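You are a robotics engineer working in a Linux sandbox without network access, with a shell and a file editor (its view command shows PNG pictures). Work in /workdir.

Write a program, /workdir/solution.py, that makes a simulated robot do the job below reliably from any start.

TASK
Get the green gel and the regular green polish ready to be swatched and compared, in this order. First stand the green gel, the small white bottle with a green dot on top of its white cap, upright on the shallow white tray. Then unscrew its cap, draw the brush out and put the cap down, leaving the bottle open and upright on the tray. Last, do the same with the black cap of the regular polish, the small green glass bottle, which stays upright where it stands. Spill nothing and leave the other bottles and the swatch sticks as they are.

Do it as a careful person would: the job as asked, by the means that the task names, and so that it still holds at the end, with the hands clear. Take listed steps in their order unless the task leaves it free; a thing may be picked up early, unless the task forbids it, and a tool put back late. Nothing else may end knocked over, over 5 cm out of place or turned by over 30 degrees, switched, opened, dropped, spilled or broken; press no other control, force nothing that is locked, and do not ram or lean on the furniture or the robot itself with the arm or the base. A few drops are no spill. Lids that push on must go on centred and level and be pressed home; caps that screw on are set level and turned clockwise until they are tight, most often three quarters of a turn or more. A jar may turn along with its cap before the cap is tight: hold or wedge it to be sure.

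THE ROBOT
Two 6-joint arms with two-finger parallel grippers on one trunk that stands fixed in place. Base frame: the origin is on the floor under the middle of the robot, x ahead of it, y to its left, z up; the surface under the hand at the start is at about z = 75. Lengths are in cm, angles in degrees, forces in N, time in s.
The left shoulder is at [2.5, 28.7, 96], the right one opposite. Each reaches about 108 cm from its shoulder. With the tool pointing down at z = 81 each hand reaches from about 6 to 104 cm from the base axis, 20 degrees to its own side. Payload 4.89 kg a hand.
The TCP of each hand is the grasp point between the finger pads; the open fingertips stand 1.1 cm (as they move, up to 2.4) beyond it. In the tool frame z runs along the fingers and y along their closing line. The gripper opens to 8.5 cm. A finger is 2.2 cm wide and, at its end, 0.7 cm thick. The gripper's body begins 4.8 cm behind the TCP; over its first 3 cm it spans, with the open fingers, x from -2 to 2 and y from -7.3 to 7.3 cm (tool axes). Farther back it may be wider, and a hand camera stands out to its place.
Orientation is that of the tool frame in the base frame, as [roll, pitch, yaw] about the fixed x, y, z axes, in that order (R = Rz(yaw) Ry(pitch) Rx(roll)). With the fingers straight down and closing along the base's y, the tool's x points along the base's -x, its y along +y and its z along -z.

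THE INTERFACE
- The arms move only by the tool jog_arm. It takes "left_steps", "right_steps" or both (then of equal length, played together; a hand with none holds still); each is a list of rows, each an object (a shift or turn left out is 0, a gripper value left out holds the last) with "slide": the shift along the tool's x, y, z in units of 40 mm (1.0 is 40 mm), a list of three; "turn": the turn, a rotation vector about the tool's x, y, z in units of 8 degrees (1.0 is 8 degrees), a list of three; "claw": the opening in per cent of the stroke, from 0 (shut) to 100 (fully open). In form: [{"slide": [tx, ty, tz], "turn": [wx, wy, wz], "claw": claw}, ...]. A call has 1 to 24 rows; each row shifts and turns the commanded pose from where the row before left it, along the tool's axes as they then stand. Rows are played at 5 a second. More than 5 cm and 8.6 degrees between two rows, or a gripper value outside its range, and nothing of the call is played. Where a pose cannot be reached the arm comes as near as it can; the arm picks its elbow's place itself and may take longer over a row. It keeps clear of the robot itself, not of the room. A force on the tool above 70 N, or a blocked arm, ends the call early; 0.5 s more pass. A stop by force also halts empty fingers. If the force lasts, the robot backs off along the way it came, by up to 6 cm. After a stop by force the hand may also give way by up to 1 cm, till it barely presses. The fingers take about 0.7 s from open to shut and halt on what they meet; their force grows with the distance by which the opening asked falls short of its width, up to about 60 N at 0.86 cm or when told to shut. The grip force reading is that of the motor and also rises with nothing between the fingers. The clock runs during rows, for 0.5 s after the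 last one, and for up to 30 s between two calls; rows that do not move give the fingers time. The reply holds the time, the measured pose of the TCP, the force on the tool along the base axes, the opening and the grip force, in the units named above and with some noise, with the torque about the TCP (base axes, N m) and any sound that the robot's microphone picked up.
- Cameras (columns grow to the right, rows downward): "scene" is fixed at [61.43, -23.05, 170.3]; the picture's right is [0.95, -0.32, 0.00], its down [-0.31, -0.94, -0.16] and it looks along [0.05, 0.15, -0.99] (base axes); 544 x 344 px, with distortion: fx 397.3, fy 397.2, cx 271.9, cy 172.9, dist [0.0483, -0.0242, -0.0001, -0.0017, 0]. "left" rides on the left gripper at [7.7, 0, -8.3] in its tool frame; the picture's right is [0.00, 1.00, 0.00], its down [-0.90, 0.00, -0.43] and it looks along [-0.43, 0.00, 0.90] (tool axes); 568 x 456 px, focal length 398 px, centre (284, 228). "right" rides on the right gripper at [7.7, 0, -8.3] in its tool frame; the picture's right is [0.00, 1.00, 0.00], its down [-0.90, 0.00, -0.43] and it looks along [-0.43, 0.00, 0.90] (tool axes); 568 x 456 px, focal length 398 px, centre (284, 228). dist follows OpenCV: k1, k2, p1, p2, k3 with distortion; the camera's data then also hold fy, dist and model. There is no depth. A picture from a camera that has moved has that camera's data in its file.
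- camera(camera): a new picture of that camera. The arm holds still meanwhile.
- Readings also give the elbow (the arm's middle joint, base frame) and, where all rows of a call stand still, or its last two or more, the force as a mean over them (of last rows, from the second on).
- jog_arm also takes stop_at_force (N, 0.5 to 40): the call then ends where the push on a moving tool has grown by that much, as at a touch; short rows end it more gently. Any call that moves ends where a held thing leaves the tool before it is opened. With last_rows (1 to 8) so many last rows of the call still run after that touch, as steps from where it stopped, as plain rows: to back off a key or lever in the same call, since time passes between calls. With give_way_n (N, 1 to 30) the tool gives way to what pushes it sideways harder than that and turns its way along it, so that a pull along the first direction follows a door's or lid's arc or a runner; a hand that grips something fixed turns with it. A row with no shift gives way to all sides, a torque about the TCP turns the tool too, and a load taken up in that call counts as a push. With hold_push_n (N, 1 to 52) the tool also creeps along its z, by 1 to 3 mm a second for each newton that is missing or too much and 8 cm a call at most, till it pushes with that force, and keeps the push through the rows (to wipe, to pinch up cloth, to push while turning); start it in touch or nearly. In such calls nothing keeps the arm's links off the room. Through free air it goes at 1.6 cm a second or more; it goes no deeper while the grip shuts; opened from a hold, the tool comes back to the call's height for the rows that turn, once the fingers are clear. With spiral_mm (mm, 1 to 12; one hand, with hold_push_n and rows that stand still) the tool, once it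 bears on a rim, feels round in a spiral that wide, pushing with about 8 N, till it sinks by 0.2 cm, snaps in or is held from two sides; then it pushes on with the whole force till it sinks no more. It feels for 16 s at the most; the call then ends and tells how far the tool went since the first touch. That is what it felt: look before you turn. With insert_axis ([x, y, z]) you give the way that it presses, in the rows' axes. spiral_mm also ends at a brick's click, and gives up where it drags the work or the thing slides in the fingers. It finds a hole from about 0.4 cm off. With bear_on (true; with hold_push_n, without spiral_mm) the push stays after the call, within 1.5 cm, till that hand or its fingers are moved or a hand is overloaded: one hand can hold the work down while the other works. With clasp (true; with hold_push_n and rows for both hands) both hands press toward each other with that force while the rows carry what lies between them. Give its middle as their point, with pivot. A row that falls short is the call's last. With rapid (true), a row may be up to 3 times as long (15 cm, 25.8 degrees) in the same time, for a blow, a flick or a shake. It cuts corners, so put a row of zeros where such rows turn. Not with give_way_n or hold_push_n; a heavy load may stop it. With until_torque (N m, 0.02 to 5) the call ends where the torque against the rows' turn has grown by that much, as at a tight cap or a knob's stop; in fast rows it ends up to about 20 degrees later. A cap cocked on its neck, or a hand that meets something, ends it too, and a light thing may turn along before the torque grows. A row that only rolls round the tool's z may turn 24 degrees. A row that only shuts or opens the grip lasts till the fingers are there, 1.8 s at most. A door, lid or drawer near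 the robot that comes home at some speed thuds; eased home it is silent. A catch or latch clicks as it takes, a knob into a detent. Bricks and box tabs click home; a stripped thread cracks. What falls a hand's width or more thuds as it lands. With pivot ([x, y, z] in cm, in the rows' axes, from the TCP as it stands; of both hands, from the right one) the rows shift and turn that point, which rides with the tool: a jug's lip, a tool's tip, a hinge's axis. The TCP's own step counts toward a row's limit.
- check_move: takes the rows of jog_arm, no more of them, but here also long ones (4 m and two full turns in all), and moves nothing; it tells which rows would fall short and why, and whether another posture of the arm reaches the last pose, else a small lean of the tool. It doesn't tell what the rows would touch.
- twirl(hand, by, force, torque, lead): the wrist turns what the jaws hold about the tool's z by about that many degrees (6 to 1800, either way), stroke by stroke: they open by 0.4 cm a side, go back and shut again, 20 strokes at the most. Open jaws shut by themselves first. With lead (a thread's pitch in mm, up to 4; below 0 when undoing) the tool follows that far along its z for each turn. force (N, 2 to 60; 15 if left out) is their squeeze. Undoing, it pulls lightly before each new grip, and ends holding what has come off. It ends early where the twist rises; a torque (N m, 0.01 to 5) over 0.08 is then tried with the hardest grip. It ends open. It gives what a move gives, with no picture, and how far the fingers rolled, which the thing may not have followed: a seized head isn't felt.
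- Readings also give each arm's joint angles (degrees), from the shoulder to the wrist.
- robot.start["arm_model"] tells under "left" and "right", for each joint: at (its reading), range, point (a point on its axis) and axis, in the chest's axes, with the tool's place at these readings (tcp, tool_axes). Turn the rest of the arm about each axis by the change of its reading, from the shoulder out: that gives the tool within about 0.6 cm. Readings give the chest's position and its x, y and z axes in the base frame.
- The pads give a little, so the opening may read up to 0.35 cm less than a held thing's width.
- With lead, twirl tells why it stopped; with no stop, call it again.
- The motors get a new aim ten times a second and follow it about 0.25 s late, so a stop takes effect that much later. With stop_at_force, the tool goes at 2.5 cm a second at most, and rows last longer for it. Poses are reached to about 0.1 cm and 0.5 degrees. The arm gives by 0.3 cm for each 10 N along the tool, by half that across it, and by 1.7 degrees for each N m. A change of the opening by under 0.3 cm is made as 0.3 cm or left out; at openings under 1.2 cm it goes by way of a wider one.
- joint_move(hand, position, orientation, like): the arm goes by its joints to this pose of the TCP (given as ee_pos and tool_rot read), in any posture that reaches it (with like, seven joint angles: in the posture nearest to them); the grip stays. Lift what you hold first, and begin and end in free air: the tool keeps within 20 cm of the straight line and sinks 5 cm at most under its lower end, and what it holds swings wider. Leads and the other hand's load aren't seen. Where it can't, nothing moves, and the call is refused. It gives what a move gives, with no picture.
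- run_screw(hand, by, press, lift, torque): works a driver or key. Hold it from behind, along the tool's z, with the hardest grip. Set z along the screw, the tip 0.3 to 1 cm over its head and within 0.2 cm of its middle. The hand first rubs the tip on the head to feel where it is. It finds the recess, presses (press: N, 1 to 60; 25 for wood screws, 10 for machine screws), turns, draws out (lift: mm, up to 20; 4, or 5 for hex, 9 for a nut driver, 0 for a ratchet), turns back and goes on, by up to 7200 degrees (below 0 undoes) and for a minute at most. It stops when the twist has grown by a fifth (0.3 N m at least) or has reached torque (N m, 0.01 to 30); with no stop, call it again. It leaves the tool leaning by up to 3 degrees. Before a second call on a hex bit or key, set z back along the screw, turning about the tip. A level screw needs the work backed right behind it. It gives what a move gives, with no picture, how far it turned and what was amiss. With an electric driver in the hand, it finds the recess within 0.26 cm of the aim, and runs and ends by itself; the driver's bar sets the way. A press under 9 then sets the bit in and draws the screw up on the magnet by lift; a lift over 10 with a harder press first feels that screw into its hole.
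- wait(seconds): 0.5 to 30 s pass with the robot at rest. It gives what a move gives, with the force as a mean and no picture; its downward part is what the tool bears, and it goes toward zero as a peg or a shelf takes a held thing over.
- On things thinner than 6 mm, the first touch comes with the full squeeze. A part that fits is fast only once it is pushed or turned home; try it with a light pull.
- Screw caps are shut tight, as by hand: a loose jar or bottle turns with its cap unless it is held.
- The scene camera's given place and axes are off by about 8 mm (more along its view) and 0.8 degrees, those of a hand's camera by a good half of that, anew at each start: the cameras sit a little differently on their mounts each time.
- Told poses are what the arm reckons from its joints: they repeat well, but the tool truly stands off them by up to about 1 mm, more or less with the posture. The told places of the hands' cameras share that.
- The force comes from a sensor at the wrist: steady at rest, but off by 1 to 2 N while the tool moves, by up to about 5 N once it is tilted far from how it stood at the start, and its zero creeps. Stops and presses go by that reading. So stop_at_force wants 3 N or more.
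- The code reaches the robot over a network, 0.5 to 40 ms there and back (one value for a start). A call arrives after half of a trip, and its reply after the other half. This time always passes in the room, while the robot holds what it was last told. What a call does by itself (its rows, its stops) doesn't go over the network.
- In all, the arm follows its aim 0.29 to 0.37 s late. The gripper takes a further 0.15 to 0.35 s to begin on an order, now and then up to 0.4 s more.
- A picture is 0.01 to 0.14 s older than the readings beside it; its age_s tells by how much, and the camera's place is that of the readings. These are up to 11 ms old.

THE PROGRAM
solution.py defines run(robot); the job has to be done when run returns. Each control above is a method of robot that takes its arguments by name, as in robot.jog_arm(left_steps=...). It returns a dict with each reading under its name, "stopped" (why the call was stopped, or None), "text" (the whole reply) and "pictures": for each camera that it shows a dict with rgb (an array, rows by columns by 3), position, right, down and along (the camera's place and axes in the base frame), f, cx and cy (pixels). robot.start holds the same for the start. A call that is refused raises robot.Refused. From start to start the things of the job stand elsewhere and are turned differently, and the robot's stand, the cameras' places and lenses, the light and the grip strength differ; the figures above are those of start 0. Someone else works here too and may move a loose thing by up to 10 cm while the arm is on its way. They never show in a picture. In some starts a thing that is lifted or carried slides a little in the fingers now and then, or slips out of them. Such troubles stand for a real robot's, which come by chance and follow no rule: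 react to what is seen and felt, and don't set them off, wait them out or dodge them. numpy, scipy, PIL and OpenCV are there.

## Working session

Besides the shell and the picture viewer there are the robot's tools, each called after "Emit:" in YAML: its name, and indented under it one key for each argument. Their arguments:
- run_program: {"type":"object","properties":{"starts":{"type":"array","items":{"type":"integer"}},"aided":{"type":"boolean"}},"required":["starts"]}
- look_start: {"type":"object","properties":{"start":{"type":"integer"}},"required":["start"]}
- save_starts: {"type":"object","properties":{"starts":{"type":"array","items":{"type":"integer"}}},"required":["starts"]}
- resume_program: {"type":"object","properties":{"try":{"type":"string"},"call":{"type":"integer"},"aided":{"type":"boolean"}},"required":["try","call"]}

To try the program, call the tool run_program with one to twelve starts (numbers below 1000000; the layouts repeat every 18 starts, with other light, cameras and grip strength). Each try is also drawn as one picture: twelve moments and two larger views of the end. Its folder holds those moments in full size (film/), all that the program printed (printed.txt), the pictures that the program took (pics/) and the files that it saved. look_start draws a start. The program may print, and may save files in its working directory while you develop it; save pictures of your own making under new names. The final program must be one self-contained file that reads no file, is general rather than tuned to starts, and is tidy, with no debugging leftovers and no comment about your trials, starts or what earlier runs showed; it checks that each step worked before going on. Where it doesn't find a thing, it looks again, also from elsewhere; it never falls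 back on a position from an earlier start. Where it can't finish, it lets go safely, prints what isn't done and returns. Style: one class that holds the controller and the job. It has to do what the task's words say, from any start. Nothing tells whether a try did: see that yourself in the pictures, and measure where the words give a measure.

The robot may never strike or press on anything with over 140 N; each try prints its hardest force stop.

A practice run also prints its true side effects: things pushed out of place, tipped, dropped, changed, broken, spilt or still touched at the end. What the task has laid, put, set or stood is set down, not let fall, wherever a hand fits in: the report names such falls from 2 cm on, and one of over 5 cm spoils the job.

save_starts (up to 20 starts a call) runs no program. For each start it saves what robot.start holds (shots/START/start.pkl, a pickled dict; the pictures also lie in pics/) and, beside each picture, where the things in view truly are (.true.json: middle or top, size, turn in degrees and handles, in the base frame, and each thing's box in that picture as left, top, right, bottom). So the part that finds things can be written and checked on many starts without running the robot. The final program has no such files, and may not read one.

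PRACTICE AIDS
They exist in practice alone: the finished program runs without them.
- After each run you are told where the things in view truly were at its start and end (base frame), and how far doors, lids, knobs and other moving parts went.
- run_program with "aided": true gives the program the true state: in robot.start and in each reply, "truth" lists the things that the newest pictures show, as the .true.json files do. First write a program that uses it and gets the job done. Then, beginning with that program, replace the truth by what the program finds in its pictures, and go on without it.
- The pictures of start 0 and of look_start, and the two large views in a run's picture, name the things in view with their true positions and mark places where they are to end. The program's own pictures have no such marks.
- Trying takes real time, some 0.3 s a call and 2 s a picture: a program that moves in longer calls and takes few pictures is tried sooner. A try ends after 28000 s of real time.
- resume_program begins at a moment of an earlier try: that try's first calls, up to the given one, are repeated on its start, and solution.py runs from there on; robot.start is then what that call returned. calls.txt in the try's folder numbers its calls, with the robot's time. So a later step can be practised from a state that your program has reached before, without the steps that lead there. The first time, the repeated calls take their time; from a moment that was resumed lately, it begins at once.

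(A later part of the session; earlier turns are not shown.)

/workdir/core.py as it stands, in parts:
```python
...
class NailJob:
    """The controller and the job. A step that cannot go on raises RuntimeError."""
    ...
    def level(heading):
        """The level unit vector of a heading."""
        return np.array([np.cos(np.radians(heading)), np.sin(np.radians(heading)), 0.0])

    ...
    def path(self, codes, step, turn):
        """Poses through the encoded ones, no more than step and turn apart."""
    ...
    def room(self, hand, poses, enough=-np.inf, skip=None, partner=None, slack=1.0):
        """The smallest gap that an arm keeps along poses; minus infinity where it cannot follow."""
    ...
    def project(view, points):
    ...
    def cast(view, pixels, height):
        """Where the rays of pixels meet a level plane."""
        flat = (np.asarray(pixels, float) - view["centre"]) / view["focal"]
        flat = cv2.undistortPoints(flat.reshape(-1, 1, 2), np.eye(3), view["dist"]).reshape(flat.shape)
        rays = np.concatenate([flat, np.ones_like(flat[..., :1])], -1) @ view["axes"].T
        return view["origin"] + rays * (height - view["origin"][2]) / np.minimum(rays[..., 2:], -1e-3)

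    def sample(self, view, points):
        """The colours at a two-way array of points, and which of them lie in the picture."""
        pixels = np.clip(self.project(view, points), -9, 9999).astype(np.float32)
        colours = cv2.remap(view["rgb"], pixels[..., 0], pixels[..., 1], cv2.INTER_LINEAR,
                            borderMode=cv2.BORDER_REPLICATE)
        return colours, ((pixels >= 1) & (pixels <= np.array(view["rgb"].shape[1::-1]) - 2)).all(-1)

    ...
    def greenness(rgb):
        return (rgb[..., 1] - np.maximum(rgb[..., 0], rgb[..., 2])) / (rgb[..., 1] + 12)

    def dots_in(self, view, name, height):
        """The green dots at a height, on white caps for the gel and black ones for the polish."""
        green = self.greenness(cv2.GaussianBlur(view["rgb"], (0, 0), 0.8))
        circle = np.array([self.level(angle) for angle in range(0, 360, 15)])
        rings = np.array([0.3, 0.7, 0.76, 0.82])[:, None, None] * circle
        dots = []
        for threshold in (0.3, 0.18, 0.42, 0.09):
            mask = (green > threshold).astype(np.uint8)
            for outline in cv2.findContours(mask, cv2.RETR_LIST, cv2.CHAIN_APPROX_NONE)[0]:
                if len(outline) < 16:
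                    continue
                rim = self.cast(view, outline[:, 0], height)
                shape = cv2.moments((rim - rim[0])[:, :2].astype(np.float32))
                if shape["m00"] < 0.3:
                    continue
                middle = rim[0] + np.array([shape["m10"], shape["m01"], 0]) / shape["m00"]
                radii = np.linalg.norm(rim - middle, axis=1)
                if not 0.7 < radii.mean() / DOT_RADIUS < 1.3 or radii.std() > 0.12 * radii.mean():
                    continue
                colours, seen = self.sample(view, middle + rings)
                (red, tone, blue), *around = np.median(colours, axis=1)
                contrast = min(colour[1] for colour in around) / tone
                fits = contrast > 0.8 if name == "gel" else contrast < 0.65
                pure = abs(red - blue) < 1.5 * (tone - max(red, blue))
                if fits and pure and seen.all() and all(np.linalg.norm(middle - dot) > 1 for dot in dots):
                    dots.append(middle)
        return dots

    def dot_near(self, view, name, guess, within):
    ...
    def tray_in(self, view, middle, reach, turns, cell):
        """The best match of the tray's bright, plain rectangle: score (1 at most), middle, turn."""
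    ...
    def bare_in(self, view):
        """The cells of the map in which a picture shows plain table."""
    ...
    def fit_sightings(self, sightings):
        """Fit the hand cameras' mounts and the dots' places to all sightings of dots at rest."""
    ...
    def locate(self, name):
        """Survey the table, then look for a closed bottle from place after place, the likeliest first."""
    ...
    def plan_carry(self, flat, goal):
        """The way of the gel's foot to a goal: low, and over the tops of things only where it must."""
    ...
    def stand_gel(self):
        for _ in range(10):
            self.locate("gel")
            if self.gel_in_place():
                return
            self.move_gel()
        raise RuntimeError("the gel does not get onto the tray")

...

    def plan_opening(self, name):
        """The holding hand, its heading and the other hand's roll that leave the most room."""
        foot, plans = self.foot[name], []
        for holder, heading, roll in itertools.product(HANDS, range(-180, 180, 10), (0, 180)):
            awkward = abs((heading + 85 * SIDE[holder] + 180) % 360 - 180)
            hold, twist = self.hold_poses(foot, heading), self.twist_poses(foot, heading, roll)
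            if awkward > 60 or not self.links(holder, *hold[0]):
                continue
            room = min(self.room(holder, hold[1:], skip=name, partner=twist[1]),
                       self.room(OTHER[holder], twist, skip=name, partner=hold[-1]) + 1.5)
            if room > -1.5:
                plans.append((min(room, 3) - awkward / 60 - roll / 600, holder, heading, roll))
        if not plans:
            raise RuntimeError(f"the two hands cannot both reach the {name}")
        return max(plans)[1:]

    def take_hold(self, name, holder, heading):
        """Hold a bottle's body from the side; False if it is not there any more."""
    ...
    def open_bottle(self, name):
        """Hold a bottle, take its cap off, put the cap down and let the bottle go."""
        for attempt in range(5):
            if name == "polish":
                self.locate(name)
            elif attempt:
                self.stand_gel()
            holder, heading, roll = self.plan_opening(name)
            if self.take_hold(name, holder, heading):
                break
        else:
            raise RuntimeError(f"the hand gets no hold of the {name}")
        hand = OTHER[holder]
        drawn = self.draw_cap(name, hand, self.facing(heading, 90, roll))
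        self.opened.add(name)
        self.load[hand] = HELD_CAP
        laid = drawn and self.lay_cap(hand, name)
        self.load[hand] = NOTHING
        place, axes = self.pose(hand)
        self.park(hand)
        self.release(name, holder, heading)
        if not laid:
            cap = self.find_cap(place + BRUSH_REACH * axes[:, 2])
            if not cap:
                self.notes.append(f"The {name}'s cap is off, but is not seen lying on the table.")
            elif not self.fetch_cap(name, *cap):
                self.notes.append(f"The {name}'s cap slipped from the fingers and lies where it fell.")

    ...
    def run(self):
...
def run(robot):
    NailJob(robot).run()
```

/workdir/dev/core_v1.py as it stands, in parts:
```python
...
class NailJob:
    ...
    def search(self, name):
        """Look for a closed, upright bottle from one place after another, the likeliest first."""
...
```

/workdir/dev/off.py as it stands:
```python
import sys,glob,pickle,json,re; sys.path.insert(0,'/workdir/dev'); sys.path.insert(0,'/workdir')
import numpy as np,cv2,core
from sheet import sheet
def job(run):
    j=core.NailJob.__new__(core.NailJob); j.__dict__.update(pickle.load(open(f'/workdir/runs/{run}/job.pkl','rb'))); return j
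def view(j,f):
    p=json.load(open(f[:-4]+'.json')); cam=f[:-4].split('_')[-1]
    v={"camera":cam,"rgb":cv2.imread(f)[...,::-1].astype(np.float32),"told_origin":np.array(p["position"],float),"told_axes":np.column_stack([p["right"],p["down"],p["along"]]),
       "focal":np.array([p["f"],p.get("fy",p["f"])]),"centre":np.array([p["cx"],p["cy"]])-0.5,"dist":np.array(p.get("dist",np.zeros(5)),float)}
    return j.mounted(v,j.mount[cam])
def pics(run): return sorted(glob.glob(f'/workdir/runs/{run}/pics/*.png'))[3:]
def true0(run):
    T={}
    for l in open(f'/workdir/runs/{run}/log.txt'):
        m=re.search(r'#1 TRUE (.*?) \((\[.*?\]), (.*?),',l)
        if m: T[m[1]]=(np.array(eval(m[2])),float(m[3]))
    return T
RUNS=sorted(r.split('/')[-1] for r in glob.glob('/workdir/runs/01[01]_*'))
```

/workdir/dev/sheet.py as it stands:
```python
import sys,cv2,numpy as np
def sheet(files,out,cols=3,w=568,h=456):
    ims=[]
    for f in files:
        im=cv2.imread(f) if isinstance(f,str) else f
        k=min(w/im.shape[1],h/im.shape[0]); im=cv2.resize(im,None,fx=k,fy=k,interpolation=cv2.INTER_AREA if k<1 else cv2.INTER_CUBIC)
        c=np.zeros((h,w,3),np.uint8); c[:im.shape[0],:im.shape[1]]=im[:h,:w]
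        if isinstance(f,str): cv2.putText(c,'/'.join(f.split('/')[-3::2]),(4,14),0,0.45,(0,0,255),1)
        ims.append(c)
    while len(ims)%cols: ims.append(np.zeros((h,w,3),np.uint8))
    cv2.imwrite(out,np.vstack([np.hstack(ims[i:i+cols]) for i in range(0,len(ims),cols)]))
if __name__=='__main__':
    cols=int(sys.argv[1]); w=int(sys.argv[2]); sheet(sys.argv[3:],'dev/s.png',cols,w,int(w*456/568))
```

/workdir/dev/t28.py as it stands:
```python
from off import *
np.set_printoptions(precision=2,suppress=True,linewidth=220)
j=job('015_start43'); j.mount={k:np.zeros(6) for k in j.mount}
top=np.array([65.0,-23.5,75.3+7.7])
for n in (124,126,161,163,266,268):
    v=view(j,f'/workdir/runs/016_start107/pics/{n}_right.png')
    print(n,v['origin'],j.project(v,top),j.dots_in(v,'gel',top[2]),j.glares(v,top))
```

```bash
cd /workdir/dev; cat > t30.py <<'E'
from off import *
from multiprocessing import Pool
import os
T16={100:((88.1,-4.6),(54.5,1.0),(61,15)),101:((88.1,-9.6),(53.5,-5.2),(61,10)),102:((93.1,-14.6),(60.6,-29.4),(66,5)),103:((93.1,-9.6),(58.5,-26.6),(66,10)),104:((98.1,-14.6),(64.1,-11.6),(71,5)),105:((93.1,-4.6),(59.1,-28.3),(66,15)),106:((93.1,-4.6),(59.7,-17.9),(66,15)),107:((98.1,-9.6),(65,-23.5),(71,10)),108:((98.1,-14.6),(65.5,-22.4),(71,5)),109:((98.1,-4.6),(68.4,-1.5),(71,15))}
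def truth(run):
    if run.startswith('016'):
        a,b,c=T16[int(run.split('start')[1])]; return np.array([a,b]),np.array([c])
    L=open(f'/workdir/runs/{run}/log.txt').read()
    g=[eval(m)[:2] for m in re.findall(r'TRUE green gel bottle \((\[.*?\])',L)]; p=[eval(m)[:2] for m in re.findall(r'TRUE green polish bottle \((\[.*?\])',L)]
    return np.array(g),np.array(p)
def work(run):
    j=job('015_start43'); j.mount={k:np.zeros(6) for k in j.mount}
    G,Pp=truth(run); out=[]; self=j
    circle = np.array([self.level(angle) for angle in range(0, 360, 15)])
    R=np.r_[0.3,np.arange(0.6,1.0,0.03)]
    for f in pics(run):
        if 'scene' in f: continue
        v=view(j,f); green = self.greenness(cv2.GaussianBlur(v["rgb"], (0, 0), 0.8)); seen_d=[]
        for threshold in (0.3, 0.18, 0.42, 0.09):
            for outline in cv2.findContours((green > threshold).astype(np.uint8), cv2.RETR_LIST, cv2.CHAIN_APPROX_NONE)[0]:
                if len(outline) < 16: continue
                rim = self.cast(v, outline[:, 0], 82.85)
                shape = cv2.moments((rim - rim[0])[:, :2].astype(np.float32))
                if shape["m00"] < 0.3: continue
                middle = rim[0] + np.array([shape["m10"], shape["m01"], 0]) / shape["m00"]
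                radii = np.linalg.norm(rim - middle, axis=1)
                if not 0.7 < radii.mean() / 0.61 < 1.3 or radii.std() > 0.12 * radii.mean(): continue
                if any(np.linalg.norm(middle-d)<1 for d in seen_d): continue
                colours, seen = self.sample(v, middle + R[:,None,None]*circle)
                c=np.median(colours,axis=1); red,tone,blue=c[0]
                if not (abs(red - blue) < 1.5 * (tone - max(red, blue))) or not seen.all(): continue
                seen_d.append(middle)
                dg=np.linalg.norm(G-middle[:2],axis=1).min(); dp=np.linalg.norm(Pp-middle[:2],axis=1).min()
                lab='gel' if dg<1.8 else 'polish' if dp<1.8 else 'other'
                out.append(dict(f=f,lab=lab,mid=middle,r=radii.mean(),t=threshold,c=c,px=j.project(v,middle),dist=np.linalg.norm(v['origin']-middle)))
    return out
if __name__=='__main__':
    runs=sorted(r.split('/')[-1] for r in glob.glob('/workdir/runs/01[2-6]_*'))
    with Pool(os.cpu_count()) as p: D=sum(p.map(work,runs),[])
    pickle.dump(D,open('dots.pkl','wb')); print(len(D),{l:sum(d['lab']==l for d in D) for l in ('gel','polish','other')})
E
time python3 t30.py; cat > t31.py <<'E'
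import pickle,numpy as np
np.set_printoptions(precision=2,suppress=True,linewidth=220)
D=pickle.load(open('dots.pkl','rb')); R=np.arange(0.6,1.0,0.03)
def ring(d,r,ch): return np.interp(r,R,d['c'][1:,ch])
F={'old min G':lambda d:ring(d,[.7,.76,.82],1).min()/d['c'][0,1],
   'max G':lambda d:ring(d,[.7,.76,.82],1).max()/d['c'][0,1],
   'G .70':lambda d:ring(d,.7,1)/d['c'][0,1],
   'G r+.12':lambda d:ring(d,d['r']+.12,1)/d['c'][0,1],
   'G 1.25r':lambda d:ring(d,d['r']*1.25,1)/d['c'][0,1],
   'R 1.25r':lambda d:ring(d,d['r']*1.25,0)/d['c'][0,1],
   'minG 1.15-1.35':lambda d:ring(d,d['r']*np.array([1.15,1.25,1.35]),1).min()/d['c'][0,1],
   'minG .66-.76':lambda d:ring(d,[.66,.71,.76],1).min()/d['c'][0,1]}
for k,f in F.items():
    print(k)
    for l in ('gel','polish','other'):
        x=np.sort([f(d) for d in D if d['lab']==l]); print('  ',l,x[:6],np.percentile(x,[2,10,50,90,98]),x[-6:])
E
python3 t31.py
```

```text
1799 {'gel': 995, 'polish': 627, 'other': 177}
old min G
   gel [0.42 0.47 0.48 0.49 0.5  0.52] [0.69 0.87 1.07 1.17 1.22] [1.26 1.27 1.27 1.28 1.28 1.34]
   polish [0.14 0.14 0.14 0.14 0.14 0.14] [0.15 0.19 0.28 0.43 0.49] [0.5  0.51 0.51 0.52 0.52 0.53]
   other [0.23 0.38 0.4  0.45 0.56 0.57] [0.51 0.63 0.95 1.09 1.26] [1.23 1.26 1.26 1.28 1.28 1.37]
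max G
   gel [0.69 0.74 0.75 0.76 0.79 0.82] [0.92 1.04 1.18 1.25 1.31] [1.43 1.43 1.48 1.49 1.53 1.65]
   polish [0.21 0.21 0.22 0.23 0.23 0.23] [0.27 0.34 0.45 0.61 0.76] [0.78 0.78 0.8  0.81 0.83 0.86]
   other [0.25 0.57 0.58 0.59 0.59 0.61] [0.59 0.85 1.01 1.22 1.3 ] [1.29 1.3  1.31 1.31 1.32 1.38]
G .70
   gel [0.69 0.74 0.75 0.76 0.78 0.81] [0.9  1.02 1.18 1.24 1.28] [1.31 1.31 1.31 1.32 1.34 1.35]
   polish [0.14 0.14 0.14 0.14 0.15 0.15] [0.16 0.2  0.31 0.5  0.56] [0.58 0.59 0.6  0.6  0.6  0.64]
   other [0.23 0.47 0.57 0.59 0.59 0.6 ] [0.59 0.83 0.97 1.17 1.29] [1.26 1.28 1.29 1.31 1.32 1.37]
G r+.12
   gel [0.77 0.8  0.81 0.81 0.83 0.84] [0.93 1.04 1.18 1.24 1.27] [1.3  1.3  1.31 1.32 1.34 1.35]
   polish [0.14 0.16 0.16 0.18 0.19 0.19] [0.21 0.28 0.4  0.52 0.56] [0.59 0.6  0.6  0.61 0.63 0.64]
   other [0.23 0.5  0.52 0.59 0.59 0.59] [0.59 0.62 1.01 1.2  1.26] [1.26 1.26 1.26 1.26 1.28 1.32]
G 1.25r
   gel [0.75 0.76 0.78 0.8  0.81 0.82] [0.92 1.04 1.17 1.23 1.26] [1.3  1.33 1.33 1.34 1.34 1.38]
   polish [0.22 0.22 0.23 0.23 0.23 0.24] [0.27 0.36 0.58 0.69 0.74] [0.76 0.78 0.84 0.95 0.97 0.98]
   other [0.24 0.57 0.58 0.59 0.59 0.6 ] [0.59 0.63 1.04 1.26 1.31] [1.3  1.3  1.32 1.32 1.41 1.44]
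R 1.25r
   gel [0.7  0.7  0.71 0.72 0.73 0.74] [0.81 0.93 1.12 1.21 1.25] [1.3  1.33 1.33 1.35 1.37 1.38]
   polish [0.21 0.23 0.23 0.24 0.24 0.25] [0.28 0.38 0.58 0.69 0.75] [0.78 0.79 0.84 0.95 0.98 0.99]
   other [0.23 0.41 0.44 0.45 0.45 0.46] [0.45 0.53 0.9  1.23 1.34] [1.31 1.33 1.35 1.35 1.42 1.42]
minG 1.15-1.35
   gel [0.64 0.66 0.69 0.7  0.72 0.78] [0.86 1.   1.12 1.18 1.22] [1.25 1.26 1.28 1.28 1.29 1.29]
   polish [0.14 0.14 0.14 0.15 0.15 0.15] [0.17 0.25 0.37 0.48 0.52] [0.53 0.54 0.55 0.56 0.56 0.58]
   other [0.22 0.48 0.49 0.56 0.57 0.58] [0.57 0.61 0.98 1.16 1.24] [1.24 1.24 1.24 1.26 1.28 1.32]
minG .66-.76
   gel [0.49 0.64 0.66 0.67 0.67 0.69] [0.81 0.97 1.13 1.19 1.21] [1.26 1.26 1.27 1.27 1.28 1.28]
   polish [0.13 0.14 0.14 0.14 0.14 0.14] [0.15 0.18 0.28 0.43 0.49] [0.51 0.51 0.51 0.52 0.52 0.53]
   other [0.22 0.45 0.46 0.5  0.57 0.58] [0.54 0.72 0.96 1.11 1.24] [1.24 1.24 1.24 1.26 1.27 1.35]
real	0m32.442s
user	0m51.742s
sys	0m2.635s
```

```bash
cd /workdir/dev; cat > t32.py <<'E'
import pickle,numpy as np,cv2
from sheet import sheet
D=pickle.load(open('dots.pkl','rb')); R=np.arange(0.6,1.0,0.03)
def ring(d,r,ch): return np.interp(r,R,d['c'][1:,ch])
f=lambda d:ring(d,d['r']+.12,1)/d['c'][0,1]
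def crop(d):
    im=cv2.copyMakeBorder(cv2.imread(d['f']),60,60,60,60,0); x,y=np.round(d['px']).astype(int)+60; h=int(np.clip(398*1.7/d['dist'],12,60))
    c=cv2.resize(im[y-h:y+h,x-h:x+h],(80,80)); cv2.putText(c,f"{f(d):.2f} t{d['t']}",(1,9),0,0.33,(0,0,255)); cv2.putText(c,d['f'].split('/')[-3][-3:]+' '+d['f'].split('/')[-1][:3],(1,77),0,0.33,(0,255,255)); return c
O=sorted([d for d in D if d['lab']=='other'],key=f)
G=sorted([d for d in D if d['lab']=='gel'],key=f)[:20]; P=sorted([d for d in D if d['lab']=='polish'],key=f)[-20:]
ims=[crop(d) for d in O]; ims+=[np.zeros((80,80,3),np.uint8)]*(-len(ims)%20)
sheet(ims+[crop(d) for d in G+P],'s.png',20,80,80)
E
python3 t32.py
```

```text
(no output)
```

View /workdir/dev/s.png

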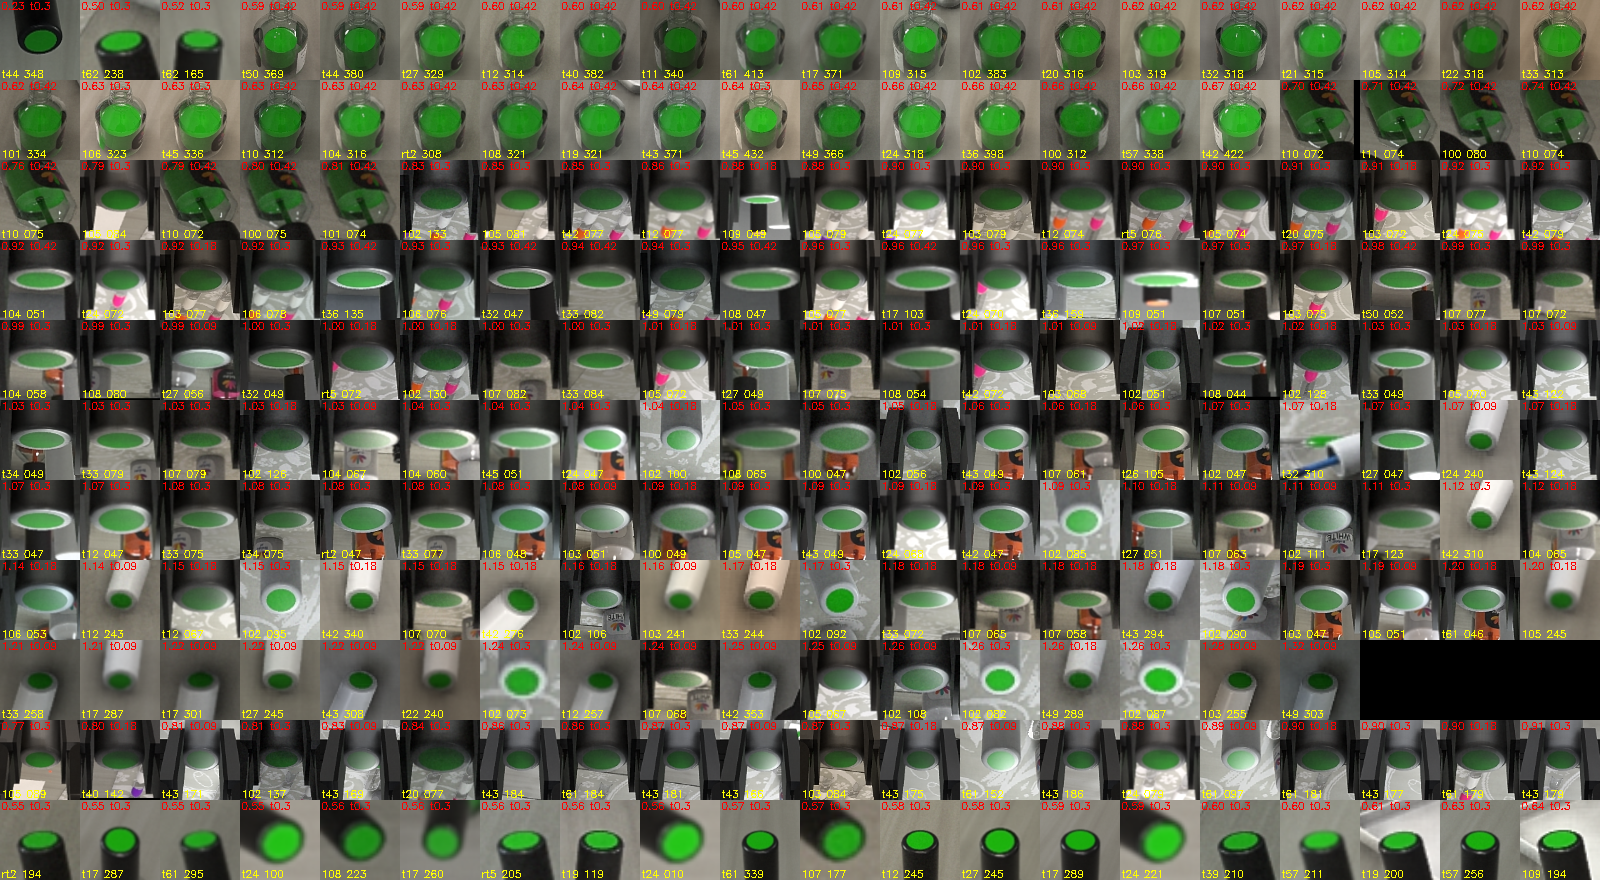

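```bash
cd /workdir/dev; cat > t33.py <<'E'
import pickle,numpy as np
np.set_printoptions(precision=2,suppress=True,linewidth=220)
D=pickle.load(open('dots.pkl','rb')); R=np.arange(0.6,1.0,0.03)
def ring(d,r): return np.array([np.interp(r,R,d['c'][1:,ch]) for ch in range(3)])/d['c'][0,1]
held=lambda d: d['px'][1]>305 and abs(d['px'][0]-284)<30 and d['dist']<13.5
for off in (0.09,0.12,0.15):
  print(off)
  for name,S in (('gel free',[d for d in D if d['lab']=='gel' and not held(d)]),('gel held',[d for d in D if d['lab']=='gel' and held(d)]),('polish',[d for d in D if d['lab']=='polish']),('liquid',[d for d in D if d['lab']=='other' and d['t']==0.42 and ring(d,d['r']+.12)[1]<0.82])):
    x=np.sort([ring(d,d['r']+off).min() for d in S]); y=np.sort([ring(d,d['r']+off).max() for d in S])
    print('  ',name,len(S),'min ch',x[:5],x[-5:],'max ch',y[:5],y[-5:])
E
python3 t33.py
```

```text
0.09
   gel free 934 min ch [0.58 0.58 0.59 0.6  0.6 ] [1.22 1.22 1.23 1.24 1.25] max ch [0.83 0.9  0.9  0.92 0.92] [1.32 1.32 1.32 1.34 1.34]
   gel held 61 min ch [0.54 0.62 0.7  0.71 0.72] [1.15 1.16 1.17 1.17 1.18] max ch [0.82 0.85 0.86 0.86 0.86] [1.25 1.28 1.29 1.29 1.3 ]
   polish 627 min ch [0.12 0.12 0.12 0.12 0.12] [0.43 0.44 0.44 0.44 0.46] max ch [0.13 0.14 0.15 0.15 0.15] [0.52 0.52 0.52 0.52 0.52]
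   liquid 38 min ch [0.34 0.38 0.39 0.39 0.39] [0.47 0.48 0.49 0.49 0.49] max ch [0.6  0.6  0.6  0.61 0.61] [0.86 0.87 0.88 0.88 0.89]
0.12
   gel free 934 min ch [0.62 0.63 0.65 0.67 0.67] [1.25 1.25 1.25 1.26 1.27] max ch [0.84 0.86 0.87 0.88 0.89] [1.31 1.32 1.33 1.34 1.35]
   gel held 61 min ch [0.7  0.71 0.72 0.72 0.72] [1.17 1.17 1.18 1.21 1.24] max ch [0.81 0.81 0.82 0.82 0.83] [1.24 1.24 1.26 1.28 1.29]
   polish 627 min ch [0.12 0.13 0.16 0.17 0.17] [0.53 0.56 0.58 0.6  0.6 ] max ch [0.17 0.17 0.19 0.19 0.19] [0.6  0.6  0.61 0.63 0.64]
   liquid 38 min ch [0.36 0.37 0.39 0.39 0.4 ] [0.48 0.48 0.48 0.48 0.49] max ch [0.59 0.59 0.59 0.6  0.6 ] [0.74 0.76 0.79 0.8  0.81]
0.15
   gel free 934 min ch [0.66 0.68 0.69 0.7  0.71] [1.25 1.25 1.25 1.26 1.26] max ch [0.84 0.84 0.84 0.86 0.86] [1.3  1.31 1.33 1.35 1.35]
   gel held 61 min ch [0.7  0.74 0.75 0.76 0.76] [1.15 1.16 1.17 1.17 1.18] max ch [0.77 0.79 0.79 0.79 0.85] [1.22 1.23 1.24 1.25 1.29]
   polish 627 min ch [0.2  0.21 0.21 0.21 0.21] [0.69 0.71 0.78 0.83 0.83] max ch [0.23 0.23 0.24 0.24 0.24] [0.75 0.78 0.81 0.86 0.87]
   liquid 38 min ch [0.36 0.36 0.36 0.39 0.39] [0.47 0.47 0.49 0.49 0.5 ] max ch [0.57 0.58 0.59 0.59 0.59] [0.66 0.67 0.69 0.7  0.71]
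```

```bash
cd /workdir; python3 - <<'E'
s=open('core.py').read()
def rep(a,b):
    global s
    assert s.count(a)==1,(s.count(a),a)
    s=s.replace(a,b)
rep('''        rings = np.array([0.3, 0.7, 0.76, 0.82])[:, None, None] * circle
        dots = []
''','''        dots = []
''')
rep('''                colours, seen = self.sample(view, middle + rings)
                (red, tone, blue), *around = np.median(colours, axis=1)
                contrast = min(colour[1] for colour in around) / tone
                fits = contrast > 0.8 if name == "gel" else contrast < 0.65
                pure = abs(red - blue) < 1.5 * (tone - max(red, blue))
                if fits and pure and seen.all() and all(np.linalg.norm(middle - dot) > 1 for dot in dots):
                    dots.append(middle)
        return dots
''','''                rings = np.array([0.3, radii.mean() + 0.1])[:, None, None] * circle
                colours, seen = self.sample(view, middle + rings)
                (red, tone, blue), cap = np.median(colours, axis=1)
                pure = abs(red - blue) < 1.5 * (tone - max(red, blue))
                if pure and seen.all() and all(np.linalg.norm(middle - dot) > 1 for dot, _ in dots):
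                    dots.append((middle, cap / tone))
        if name == "gel":
            return [dot for dot, cap in dots if cap.min() > 0.54 and cap.max() > 0.7]
        return [dot for dot, cap in dots if cap.max() < 0.65]
''')
rep('''    def plan_opening(self, name):
        """The holding hand, its heading and the other hand's roll that leave the most room."""
''','''    def plan_opening(self, name, tried):
        """The holding hand, its heading and the other hand's roll: roomy, and unlike headings tried."""
''')
rep('''                plans.append((min(room, 3) - awkward / 60 - roll / 600, holder, heading, roll))
''','''                repeats = sum(abs(heading - other) < 15 for other in tried)
                plans.append((min(room, 3) - awkward / 60 - roll / 600 - repeats / 2, holder, heading, roll))
''')
rep('''        for attempt in range(5):
            if name == "polish":
                self.locate(name)
            elif attempt:
                self.stand_gel()
            holder, heading, roll = self.plan_opening(name)
            if self.take_hold(name, holder, heading):
                break
''','''        tried = []
        for _ in range(5):
            if name == "polish":
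                self.locate(name)
            elif tried:
                self.stand_gel()
            holder, heading, roll = self.plan_opening(name, tried)
            if self.take_hold(name, holder, heading):
                break
            tried.append(heading)
''')
open('core.py','w').write(s)
E
cd dev; cat > t34.py <<'E'
from t30 import *
import importlib.util,collections
sp=importlib.util.spec_from_file_location('old','/workdir/dev/core_v3.py'); old=importlib.util.module_from_spec(sp); sp.loader.exec_module(old)
def work2(run):
    j=job('015_start43'); j.mount={k:np.zeros(6) for k in j.mount}
    G,Pp=truth(run); out=[]
    for f in pics(run):
        if 'scene' in f: continue
        v=view(j,f)
        for ver,fn in (('new',core.NailJob.dots_in),('old',old.NailJob.dots_in)):
            for name in ('gel','polish'):
                for m in fn(j,v,name,82.85):
                    dg=np.linalg.norm(G-m[:2],axis=1).min(); dp=np.linalg.norm(Pp-m[:2],axis=1).min()
                    out.append((ver,name,'gel' if dg<1.8 else 'polish' if dp<1.8 else 'other',f,v['origin'][2]>100))
    return out
if __name__=='__main__':
    runs=sorted(r.split('/')[-1] for r in glob.glob('/workdir/runs/01[2-6]_*'))
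    with Pool(os.cpu_count()) as p: D=sum(p.map(work2,runs),[])
    for k,n in sorted(collections.Counter(d[:3] for d in D).items()): print(k,n)
    print('high views, wrong:',[(d[0],d[1],d[2],d[3][-27:]) for d in D if d[4] and d[1]!=d[2] and not (d[1]=='gel' and d[2]=='other')])
    print('lost:',{(d[1],d[3][-27:]) for d in D if d[0]=='old' and d[1]==d[2]}-{(d[1],d[3][-27:]) for d in D if d[0]=='new' and d[1]==d[2]})
E
python3 t34.py; python3 t28.py
```

```text
('new', 'gel', 'gel') 998
('new', 'gel', 'other') 125
('new', 'polish', 'other') 32
('new', 'polish', 'polish') 633
('old', 'gel', 'gel') 939
('old', 'gel', 'other') 134
('old', 'polish', 'gel') 20
('old', 'polish', 'other') 30
('old', 'polish', 'polish') 632
high views, wrong: []
lost: set()
124 [ 62.74 -35.6   97.59] [285.63 214.23] [array([ 64.98, -23.79,  83.  ])] False
126 [ 63.06 -33.52  90.61] [291.1  121.66] [array([ 64.88, -24.19,  83.  ])] False
161 [ 62.73 -35.57  97.63] [285.12 217.97] [array([ 65.  , -23.76,  83.  ])] False
163 [ 62.97 -33.65  90.56] [289.97 119.19] [array([ 64.88, -24.18,  83.  ])] False
266 [ 62.58 -35.51  97.63] [284.96 217.22] [array([ 65.  , -23.81,  83.  ])] False
268 [ 63.01 -33.65  90.56] [290.2 119.5] [array([ 64.9 , -24.18,  83.  ])] False
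```

```bash
cd /workdir; python3 - <<'E'
import re,glob,numpy as np
np.set_printoptions(precision=2,suppress=True,linewidth=200)
mis=[];gaps=[];pull=[];st=[];pin=[];hi=[];capn=[]
for f in sorted(glob.glob('runs/01[2-5]_*/log.txt')):
    for l in open(f):
        if 'fit_sightings(' in l: mis.append(float(re.search(r',([\d.]+)\) \[\d+s\]',l)[1]))
        m=re.search(r'grip\(\w+,0\) .*\(([\d.-]+),',l)
        if m: gaps.append(float(m[1]))
        m=re.search(r'pull_force.*-> ([\d.-]+)',l)
        if m: pull.append(float(m[1]))
        if re.search(r'(still_there|pinpoint|pick_gel|take_hold|stands_open|lay_cap)\(.*-> False',l): st.append(f[5:-8]+' '+l.split(' [')[0][:70])
        if 'plan_carry(' in l and '84.2' in l.split('->')[1][:30].split(',')[2]: hi.append(f)
print('misfit',np.sort(mis)[-8:]); g=np.sort(gaps); print('cap gap',g[g<2.5][[0,1,2,-3,-2,-1]],'body gap',g[g>2.5][[0,1,2,-3,-2,-1]])
p=np.sort(pull); print('pull free',p[p<2][-8:],'pull held',p[p>=2][:8]); print('high carries',hi); print('\n'.join(st))
E
cd dev; cat > t35.py <<'E'
from off import *
from multiprocessing import Pool
def work(run):
    j=job('015_start43'); j.mount={k:np.zeros(6) for k in j.mount}
    F=pics(run); i=[k for k,f in enumerate(F) if 'scene' in f]; out=[]
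    for k in (i[0],i[-1]):
        V=[view(j,f) for f in F[k-4:k+1]]
        s=j.tray_in(V[-1],(65,-5),45,range(0,180,5),0.5)
        h=max(j.tray_in(v,s[1],4,s[2]+np.arange(-6,7,2),0.25)[0] for v in V[:-1])
        b=np.any([j.bare_in(v) for v in V[:-1]],axis=0).sum()*0.25
        out+=[round(float(s[0]),2),round(float(h),2),int(b)]
    return run,out
if __name__=='__main__':
    with Pool(4) as p:
        for r in p.map(work,sorted(r.split('/')[-1] for r in glob.glob('/workdir/runs/01[56]_*'))): print(r)
E
time python3 t35.py
```

```text
misfit [2.47 2.55 2.59 2.61 2.62 2.62 2.62 2.62]
cap gap [1.76 1.77 1.77 1.89 1.89 1.89] body gap [3.07 3.07 3.07 3.25 3.25 3.25]
pull free [1.54 1.63 1.68 1.71 1.76 1.86 1.9  1.99] pull held [2.04 2.11 2.14 2.43 2.53 2.68 2.73 2.85]
high carries []
012_start11 #155 t=244.7 lay_cap(left,gel) -> False
012_start12 #266 t=433.3 lay_cap(right,polish) -> False
012_start2 #261 t=428.7 lay_cap(right,polish) -> False
013_start21 #267 t=465.3 lay_cap(right,polish) -> False
013_start33 #266 t=445.3 lay_cap(right,polish) -> False
014_start36 #32 t=52.1 pinpoint(right,gel,8,arr) -> False
014_start36 #32 t=52.1 pick_gel(right,arr) -> False
014_start36 #67 t=111.9 still_there(right,gel) -> False
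014_start36 #68 t=113.8 pick_gel(right,arr) -> False
014_start36 #347 t=587.6 lay_cap(right,polish) -> False
014_start42 #100 t=142.8 still_there(right,gel) -> False
014_start42 #100 t=142.8 take_hold(gel,right,80) -> False
014_start42 #243 t=396.6 pinpoint(left,polish,8,arr) -> False
014_start42 #243 t=396.6 take_hold(polish,left,-80) -> False
014_start42 #271 t=443.8 still_there(left,polish) -> False
014_start42 #271 t=443.8 take_hold(polish,left,-80) -> False
('015_start43', [0.87, 0.69, 4378, 0.84, 0.61, 4442])
('015_start45', [0.85, 0.92, 4413, 0.8, 0.82, 4395])
('015_start50', [0.97, 0.94, 4199, 0.93, 0.86, 4200])
('015_start57', [0.96, 0.89, 4137, 0.88, 0.83, 4060])
('015_start61', [0.95, 0.78, 4448, 0.91, 0.68, 4372])
('015_start62', [0.99, 0.93, 4634, 0.97, 0.85, 4603])
('016_start100', [0.95, 0.84, 4355, 0.92, 0.8, 4364])
('016_start101', [0.89, 0.75, 4339, 0.85, 0.68, 4319])
('016_start102', [0.91, 0.85, 4410, 0.89, 0.8, 4376])
('016_start103', [0.85, 0.77, 4325, 0.8, 0.64, 4296])
('016_start104', [0.97, 0.92, 4257, 0.93, 0.84, 4198])
('016_start105', [0.93, 0.86, 4169, 0.89, 0.77, 4149])
('016_start106', [0.94, 0.91, 4446, 0.89, 0.83, 4379])
('016_start107', [0.96, 0.8, 4390, 0.89, 0.72, 4362])
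('016_start108', [0.96, 0.92, 4719, 0.93, 0.83, 4616])
('016_start109', [0.95, 0.88, 4125, 0.9, 0.76, 4176])
real	0m29.675s
user	0m54.784s
sys	0m2.494s
```

```bash
cd /workdir; ls runs/016_start100/film | tr '\n' ' '; cat > dev/ends.py <<'E'
import sys,glob,cv2,numpy as np
sys.path.insert(0,'/workdir/dev'); from sheet import sheet
ims=[]
for r in sorted(glob.glob(f'/workdir/runs/{sys.argv[1]}*')):
    f=sorted(glob.glob(r+'/film/*scene*.png') or glob.glob(r+'/film/*.png'))
    im=cv2.imread(f[int(sys.argv[2])] if len(sys.argv)>2 else f[-1]); h,w=im.shape[:2]
    im=cv2.resize(im[int(h*.22):int(h*.9),int(w*.2):int(w*.85)],(620,410),interpolation=cv2.INTER_CUBIC); cv2.putText(im,r.split('/')[-1],(4,16),0,0.55,(0,0,255),2); ims.append(im)
sheet(ims,'/workdir/dev/e.png',3,620,410)
E
```

```text
00_0s.png 01_21s.png 02_48s.png 03_70s.png 04_96s.png 05_125s.png 06_171s.png 07_212s.png 08_265s.png 09_325s.png 10_402s.png 11_470s.png 
```

```bash
cd /workdir; python3 - <<'E'
import re,glob
for f in sorted(glob.glob('runs/01[3-5]_*/log.txt')):
    s=''
    for l in open(f):
        if re.search(r'grip\(\w+,0\)',l): s+='|'
        m=re.search(r'pull_force.*-> ([\d.-]+)',l)
        if m: s+=f'{float(m[1]):.1f} '
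        if 'draw_cap' in l: s+=' DRAWN '
    print(f[5:-8],re.sub(r'\|+','|',s))
E
python3 dev/ends.py 016
```

```text
013_start10 |5.0 |5.0 |5.1 |4.9 |5.0 |0.5 0.5  DRAWN |4.1 |5.2 |3.9 |4.8 |4.2 |2.0 -0.1  DRAWN 
013_start19 |4.6 |4.7 |4.1 |4.7 |4.5 |4.3 |0.2 -0.2  DRAWN |2.0 |4.3 |4.7 |3.6 |3.4 |0.4 0.1  DRAWN 
013_start21 |4.7 |5.0 |5.0 |5.2 |4.7 |0.5 -0.1  DRAWN |3.9 |4.5 |4.3 |4.4 |4.6 |4.4 |0.4 -0.0  DRAWN |
013_start22 |4.2 |4.9 |4.7 |4.9 |4.6 |0.4 0.1  DRAWN |4.0 |3.9 |3.7 |4.4 |3.7 |1.1 0.8  DRAWN 
013_start24 |4.6 |5.2 |4.6 |4.7 |5.5 |0.4 -0.5  DRAWN |4.2 |3.9 |4.3 |4.4 |3.4 |1.8 -0.2  DRAWN 
013_start26 |4.9 |4.7 |4.6 |4.6 |4.8 |5.0 |0.0 0.0  DRAWN |4.0 |2.9 |4.0 |3.8 |3.7 |1.4 0.8  DRAWN 
013_start27 |5.2 |5.1 |5.2 |5.5 |5.3 |4.2 |0.5 -0.2  DRAWN |5.8 |4.7 |4.0 |5.4 |5.2 |5.2 |-0.3 0.5  DRAWN 
013_start32 |4.7 |4.4 |4.7 |4.8 |4.8 |4.4 |0.3 0.3  DRAWN |4.2 |3.9 |3.5 |3.4 |3.8 |1.6 0.2  DRAWN 
013_start33 |4.1 |4.6 |4.4 |4.1 |4.0 |0.5 0.5  DRAWN |3.6 |3.3 |3.5 |3.2 |3.6 |0.8 -0.7  DRAWN 
013_start34 |4.6 |4.7 |4.8 |4.8 |4.7 |5.2 |0.9 -0.5  DRAWN |4.7 |2.7 |3.6 |3.3 |3.8 |0.8 -0.5  DRAWN 
014_start36 |3.5 |4.6 |5.2 |5.3 |5.3 |5.4 |0.0 0.3  DRAWN |4.1 |4.3 |4.1 |4.1 |4.0 |4.2 |-0.0 0.4  DRAWN |
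014_start39 |4.8 |3.8 |2.4 |3.6 |3.6 |0.9 -0.4  DRAWN |4.6 |5.0 |4.6 |3.6 |3.9 |0.3 0.2  DRAWN 
014_start40 |4.6 |4.5 |4.9 |4.8 |4.7 |0.4 -0.4  DRAWN |3.4 |3.5 |3.7 |4.1 |3.5 |1.0 0.4  DRAWN 
014_start42 |3.8 |4.7 |4.0 |4.0 |4.2 |3.6 |0.7 -0.0  DRAWN |4.8 |4.7 |4.4 |4.8 |4.2 |4.1 |0.2 0.5  DRAWN 
014_start43 |
014_start44 |4.6 |3.8 |5.0 |5.3 |5.0 |0.7 0.1  DRAWN |4.1 |4.0 |2.9 |3.0 |4.1 |4.1 |1.7 0.3 |0.5 0.3  DRAWN 
014_start45 |5.1 |5.2 |4.9 |4.0 |4.9 |0.4 0.1 |1.2 -0.6  DRAWN |3.9 |3.7 |4.2 |4.0 |4.2 |1.5 0.8  DRAWN 
014_start49 |4.4 |3.9 |4.1 |4.5 |6.0 |1.3 0.5 |2.5 |1.1 1.7 |2.1 |1.9 0.6  DRAWN |3.1 |3.5 |3.7 |4.0 |3.0 |0.8 -0.3  DRAWN 
015_start43 |4.8 |5.0 |4.8 |5.2 |4.4 |4.7 |-0.0 -0.1  DRAWN |6.0 |4.2 |4.0 |5.0 |5.2 |0.4 0.2  DRAWN 
015_start45 |4.8 |5.0 |5.2 |4.9 |5.1 |0.7 0.1 |1.3 1.1  DRAWN |3.6 |3.4 |3.3 |3.6 |3.3 |0.5 1.1  DRAWN 
015_start50 |4.1 |4.0 |4.3 |4.0 |4.0 |1.2 -0.1  DRAWN |4.7 |4.3 |4.3 |4.6 |4.2 |4.1 |0.3 0.1  DRAWN 
015_start57 |5.0 |4.5 |5.3 |5.3 |5.0 |-0.5 -0.1  DRAWN |4.3 |4.7 |4.6 |4.4 |4.7 |4.5 |0.3 -0.2  DRAWN 
015_start61 |5.4 |5.2 |4.8 |5.4 |4.6 |1.0 -0.1  DRAWN |4.0 |3.4 |4.9 |4.5 |5.1 |0.1 0.3  DRAWN 
015_start62 |4.2 |4.9 |4.8 |4.4 |5.1 |0.9 -0.3  DRAWN |5.0 |4.7 |4.5 |5.5 |3.4 |0.2 0.1  DRAWN 
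```

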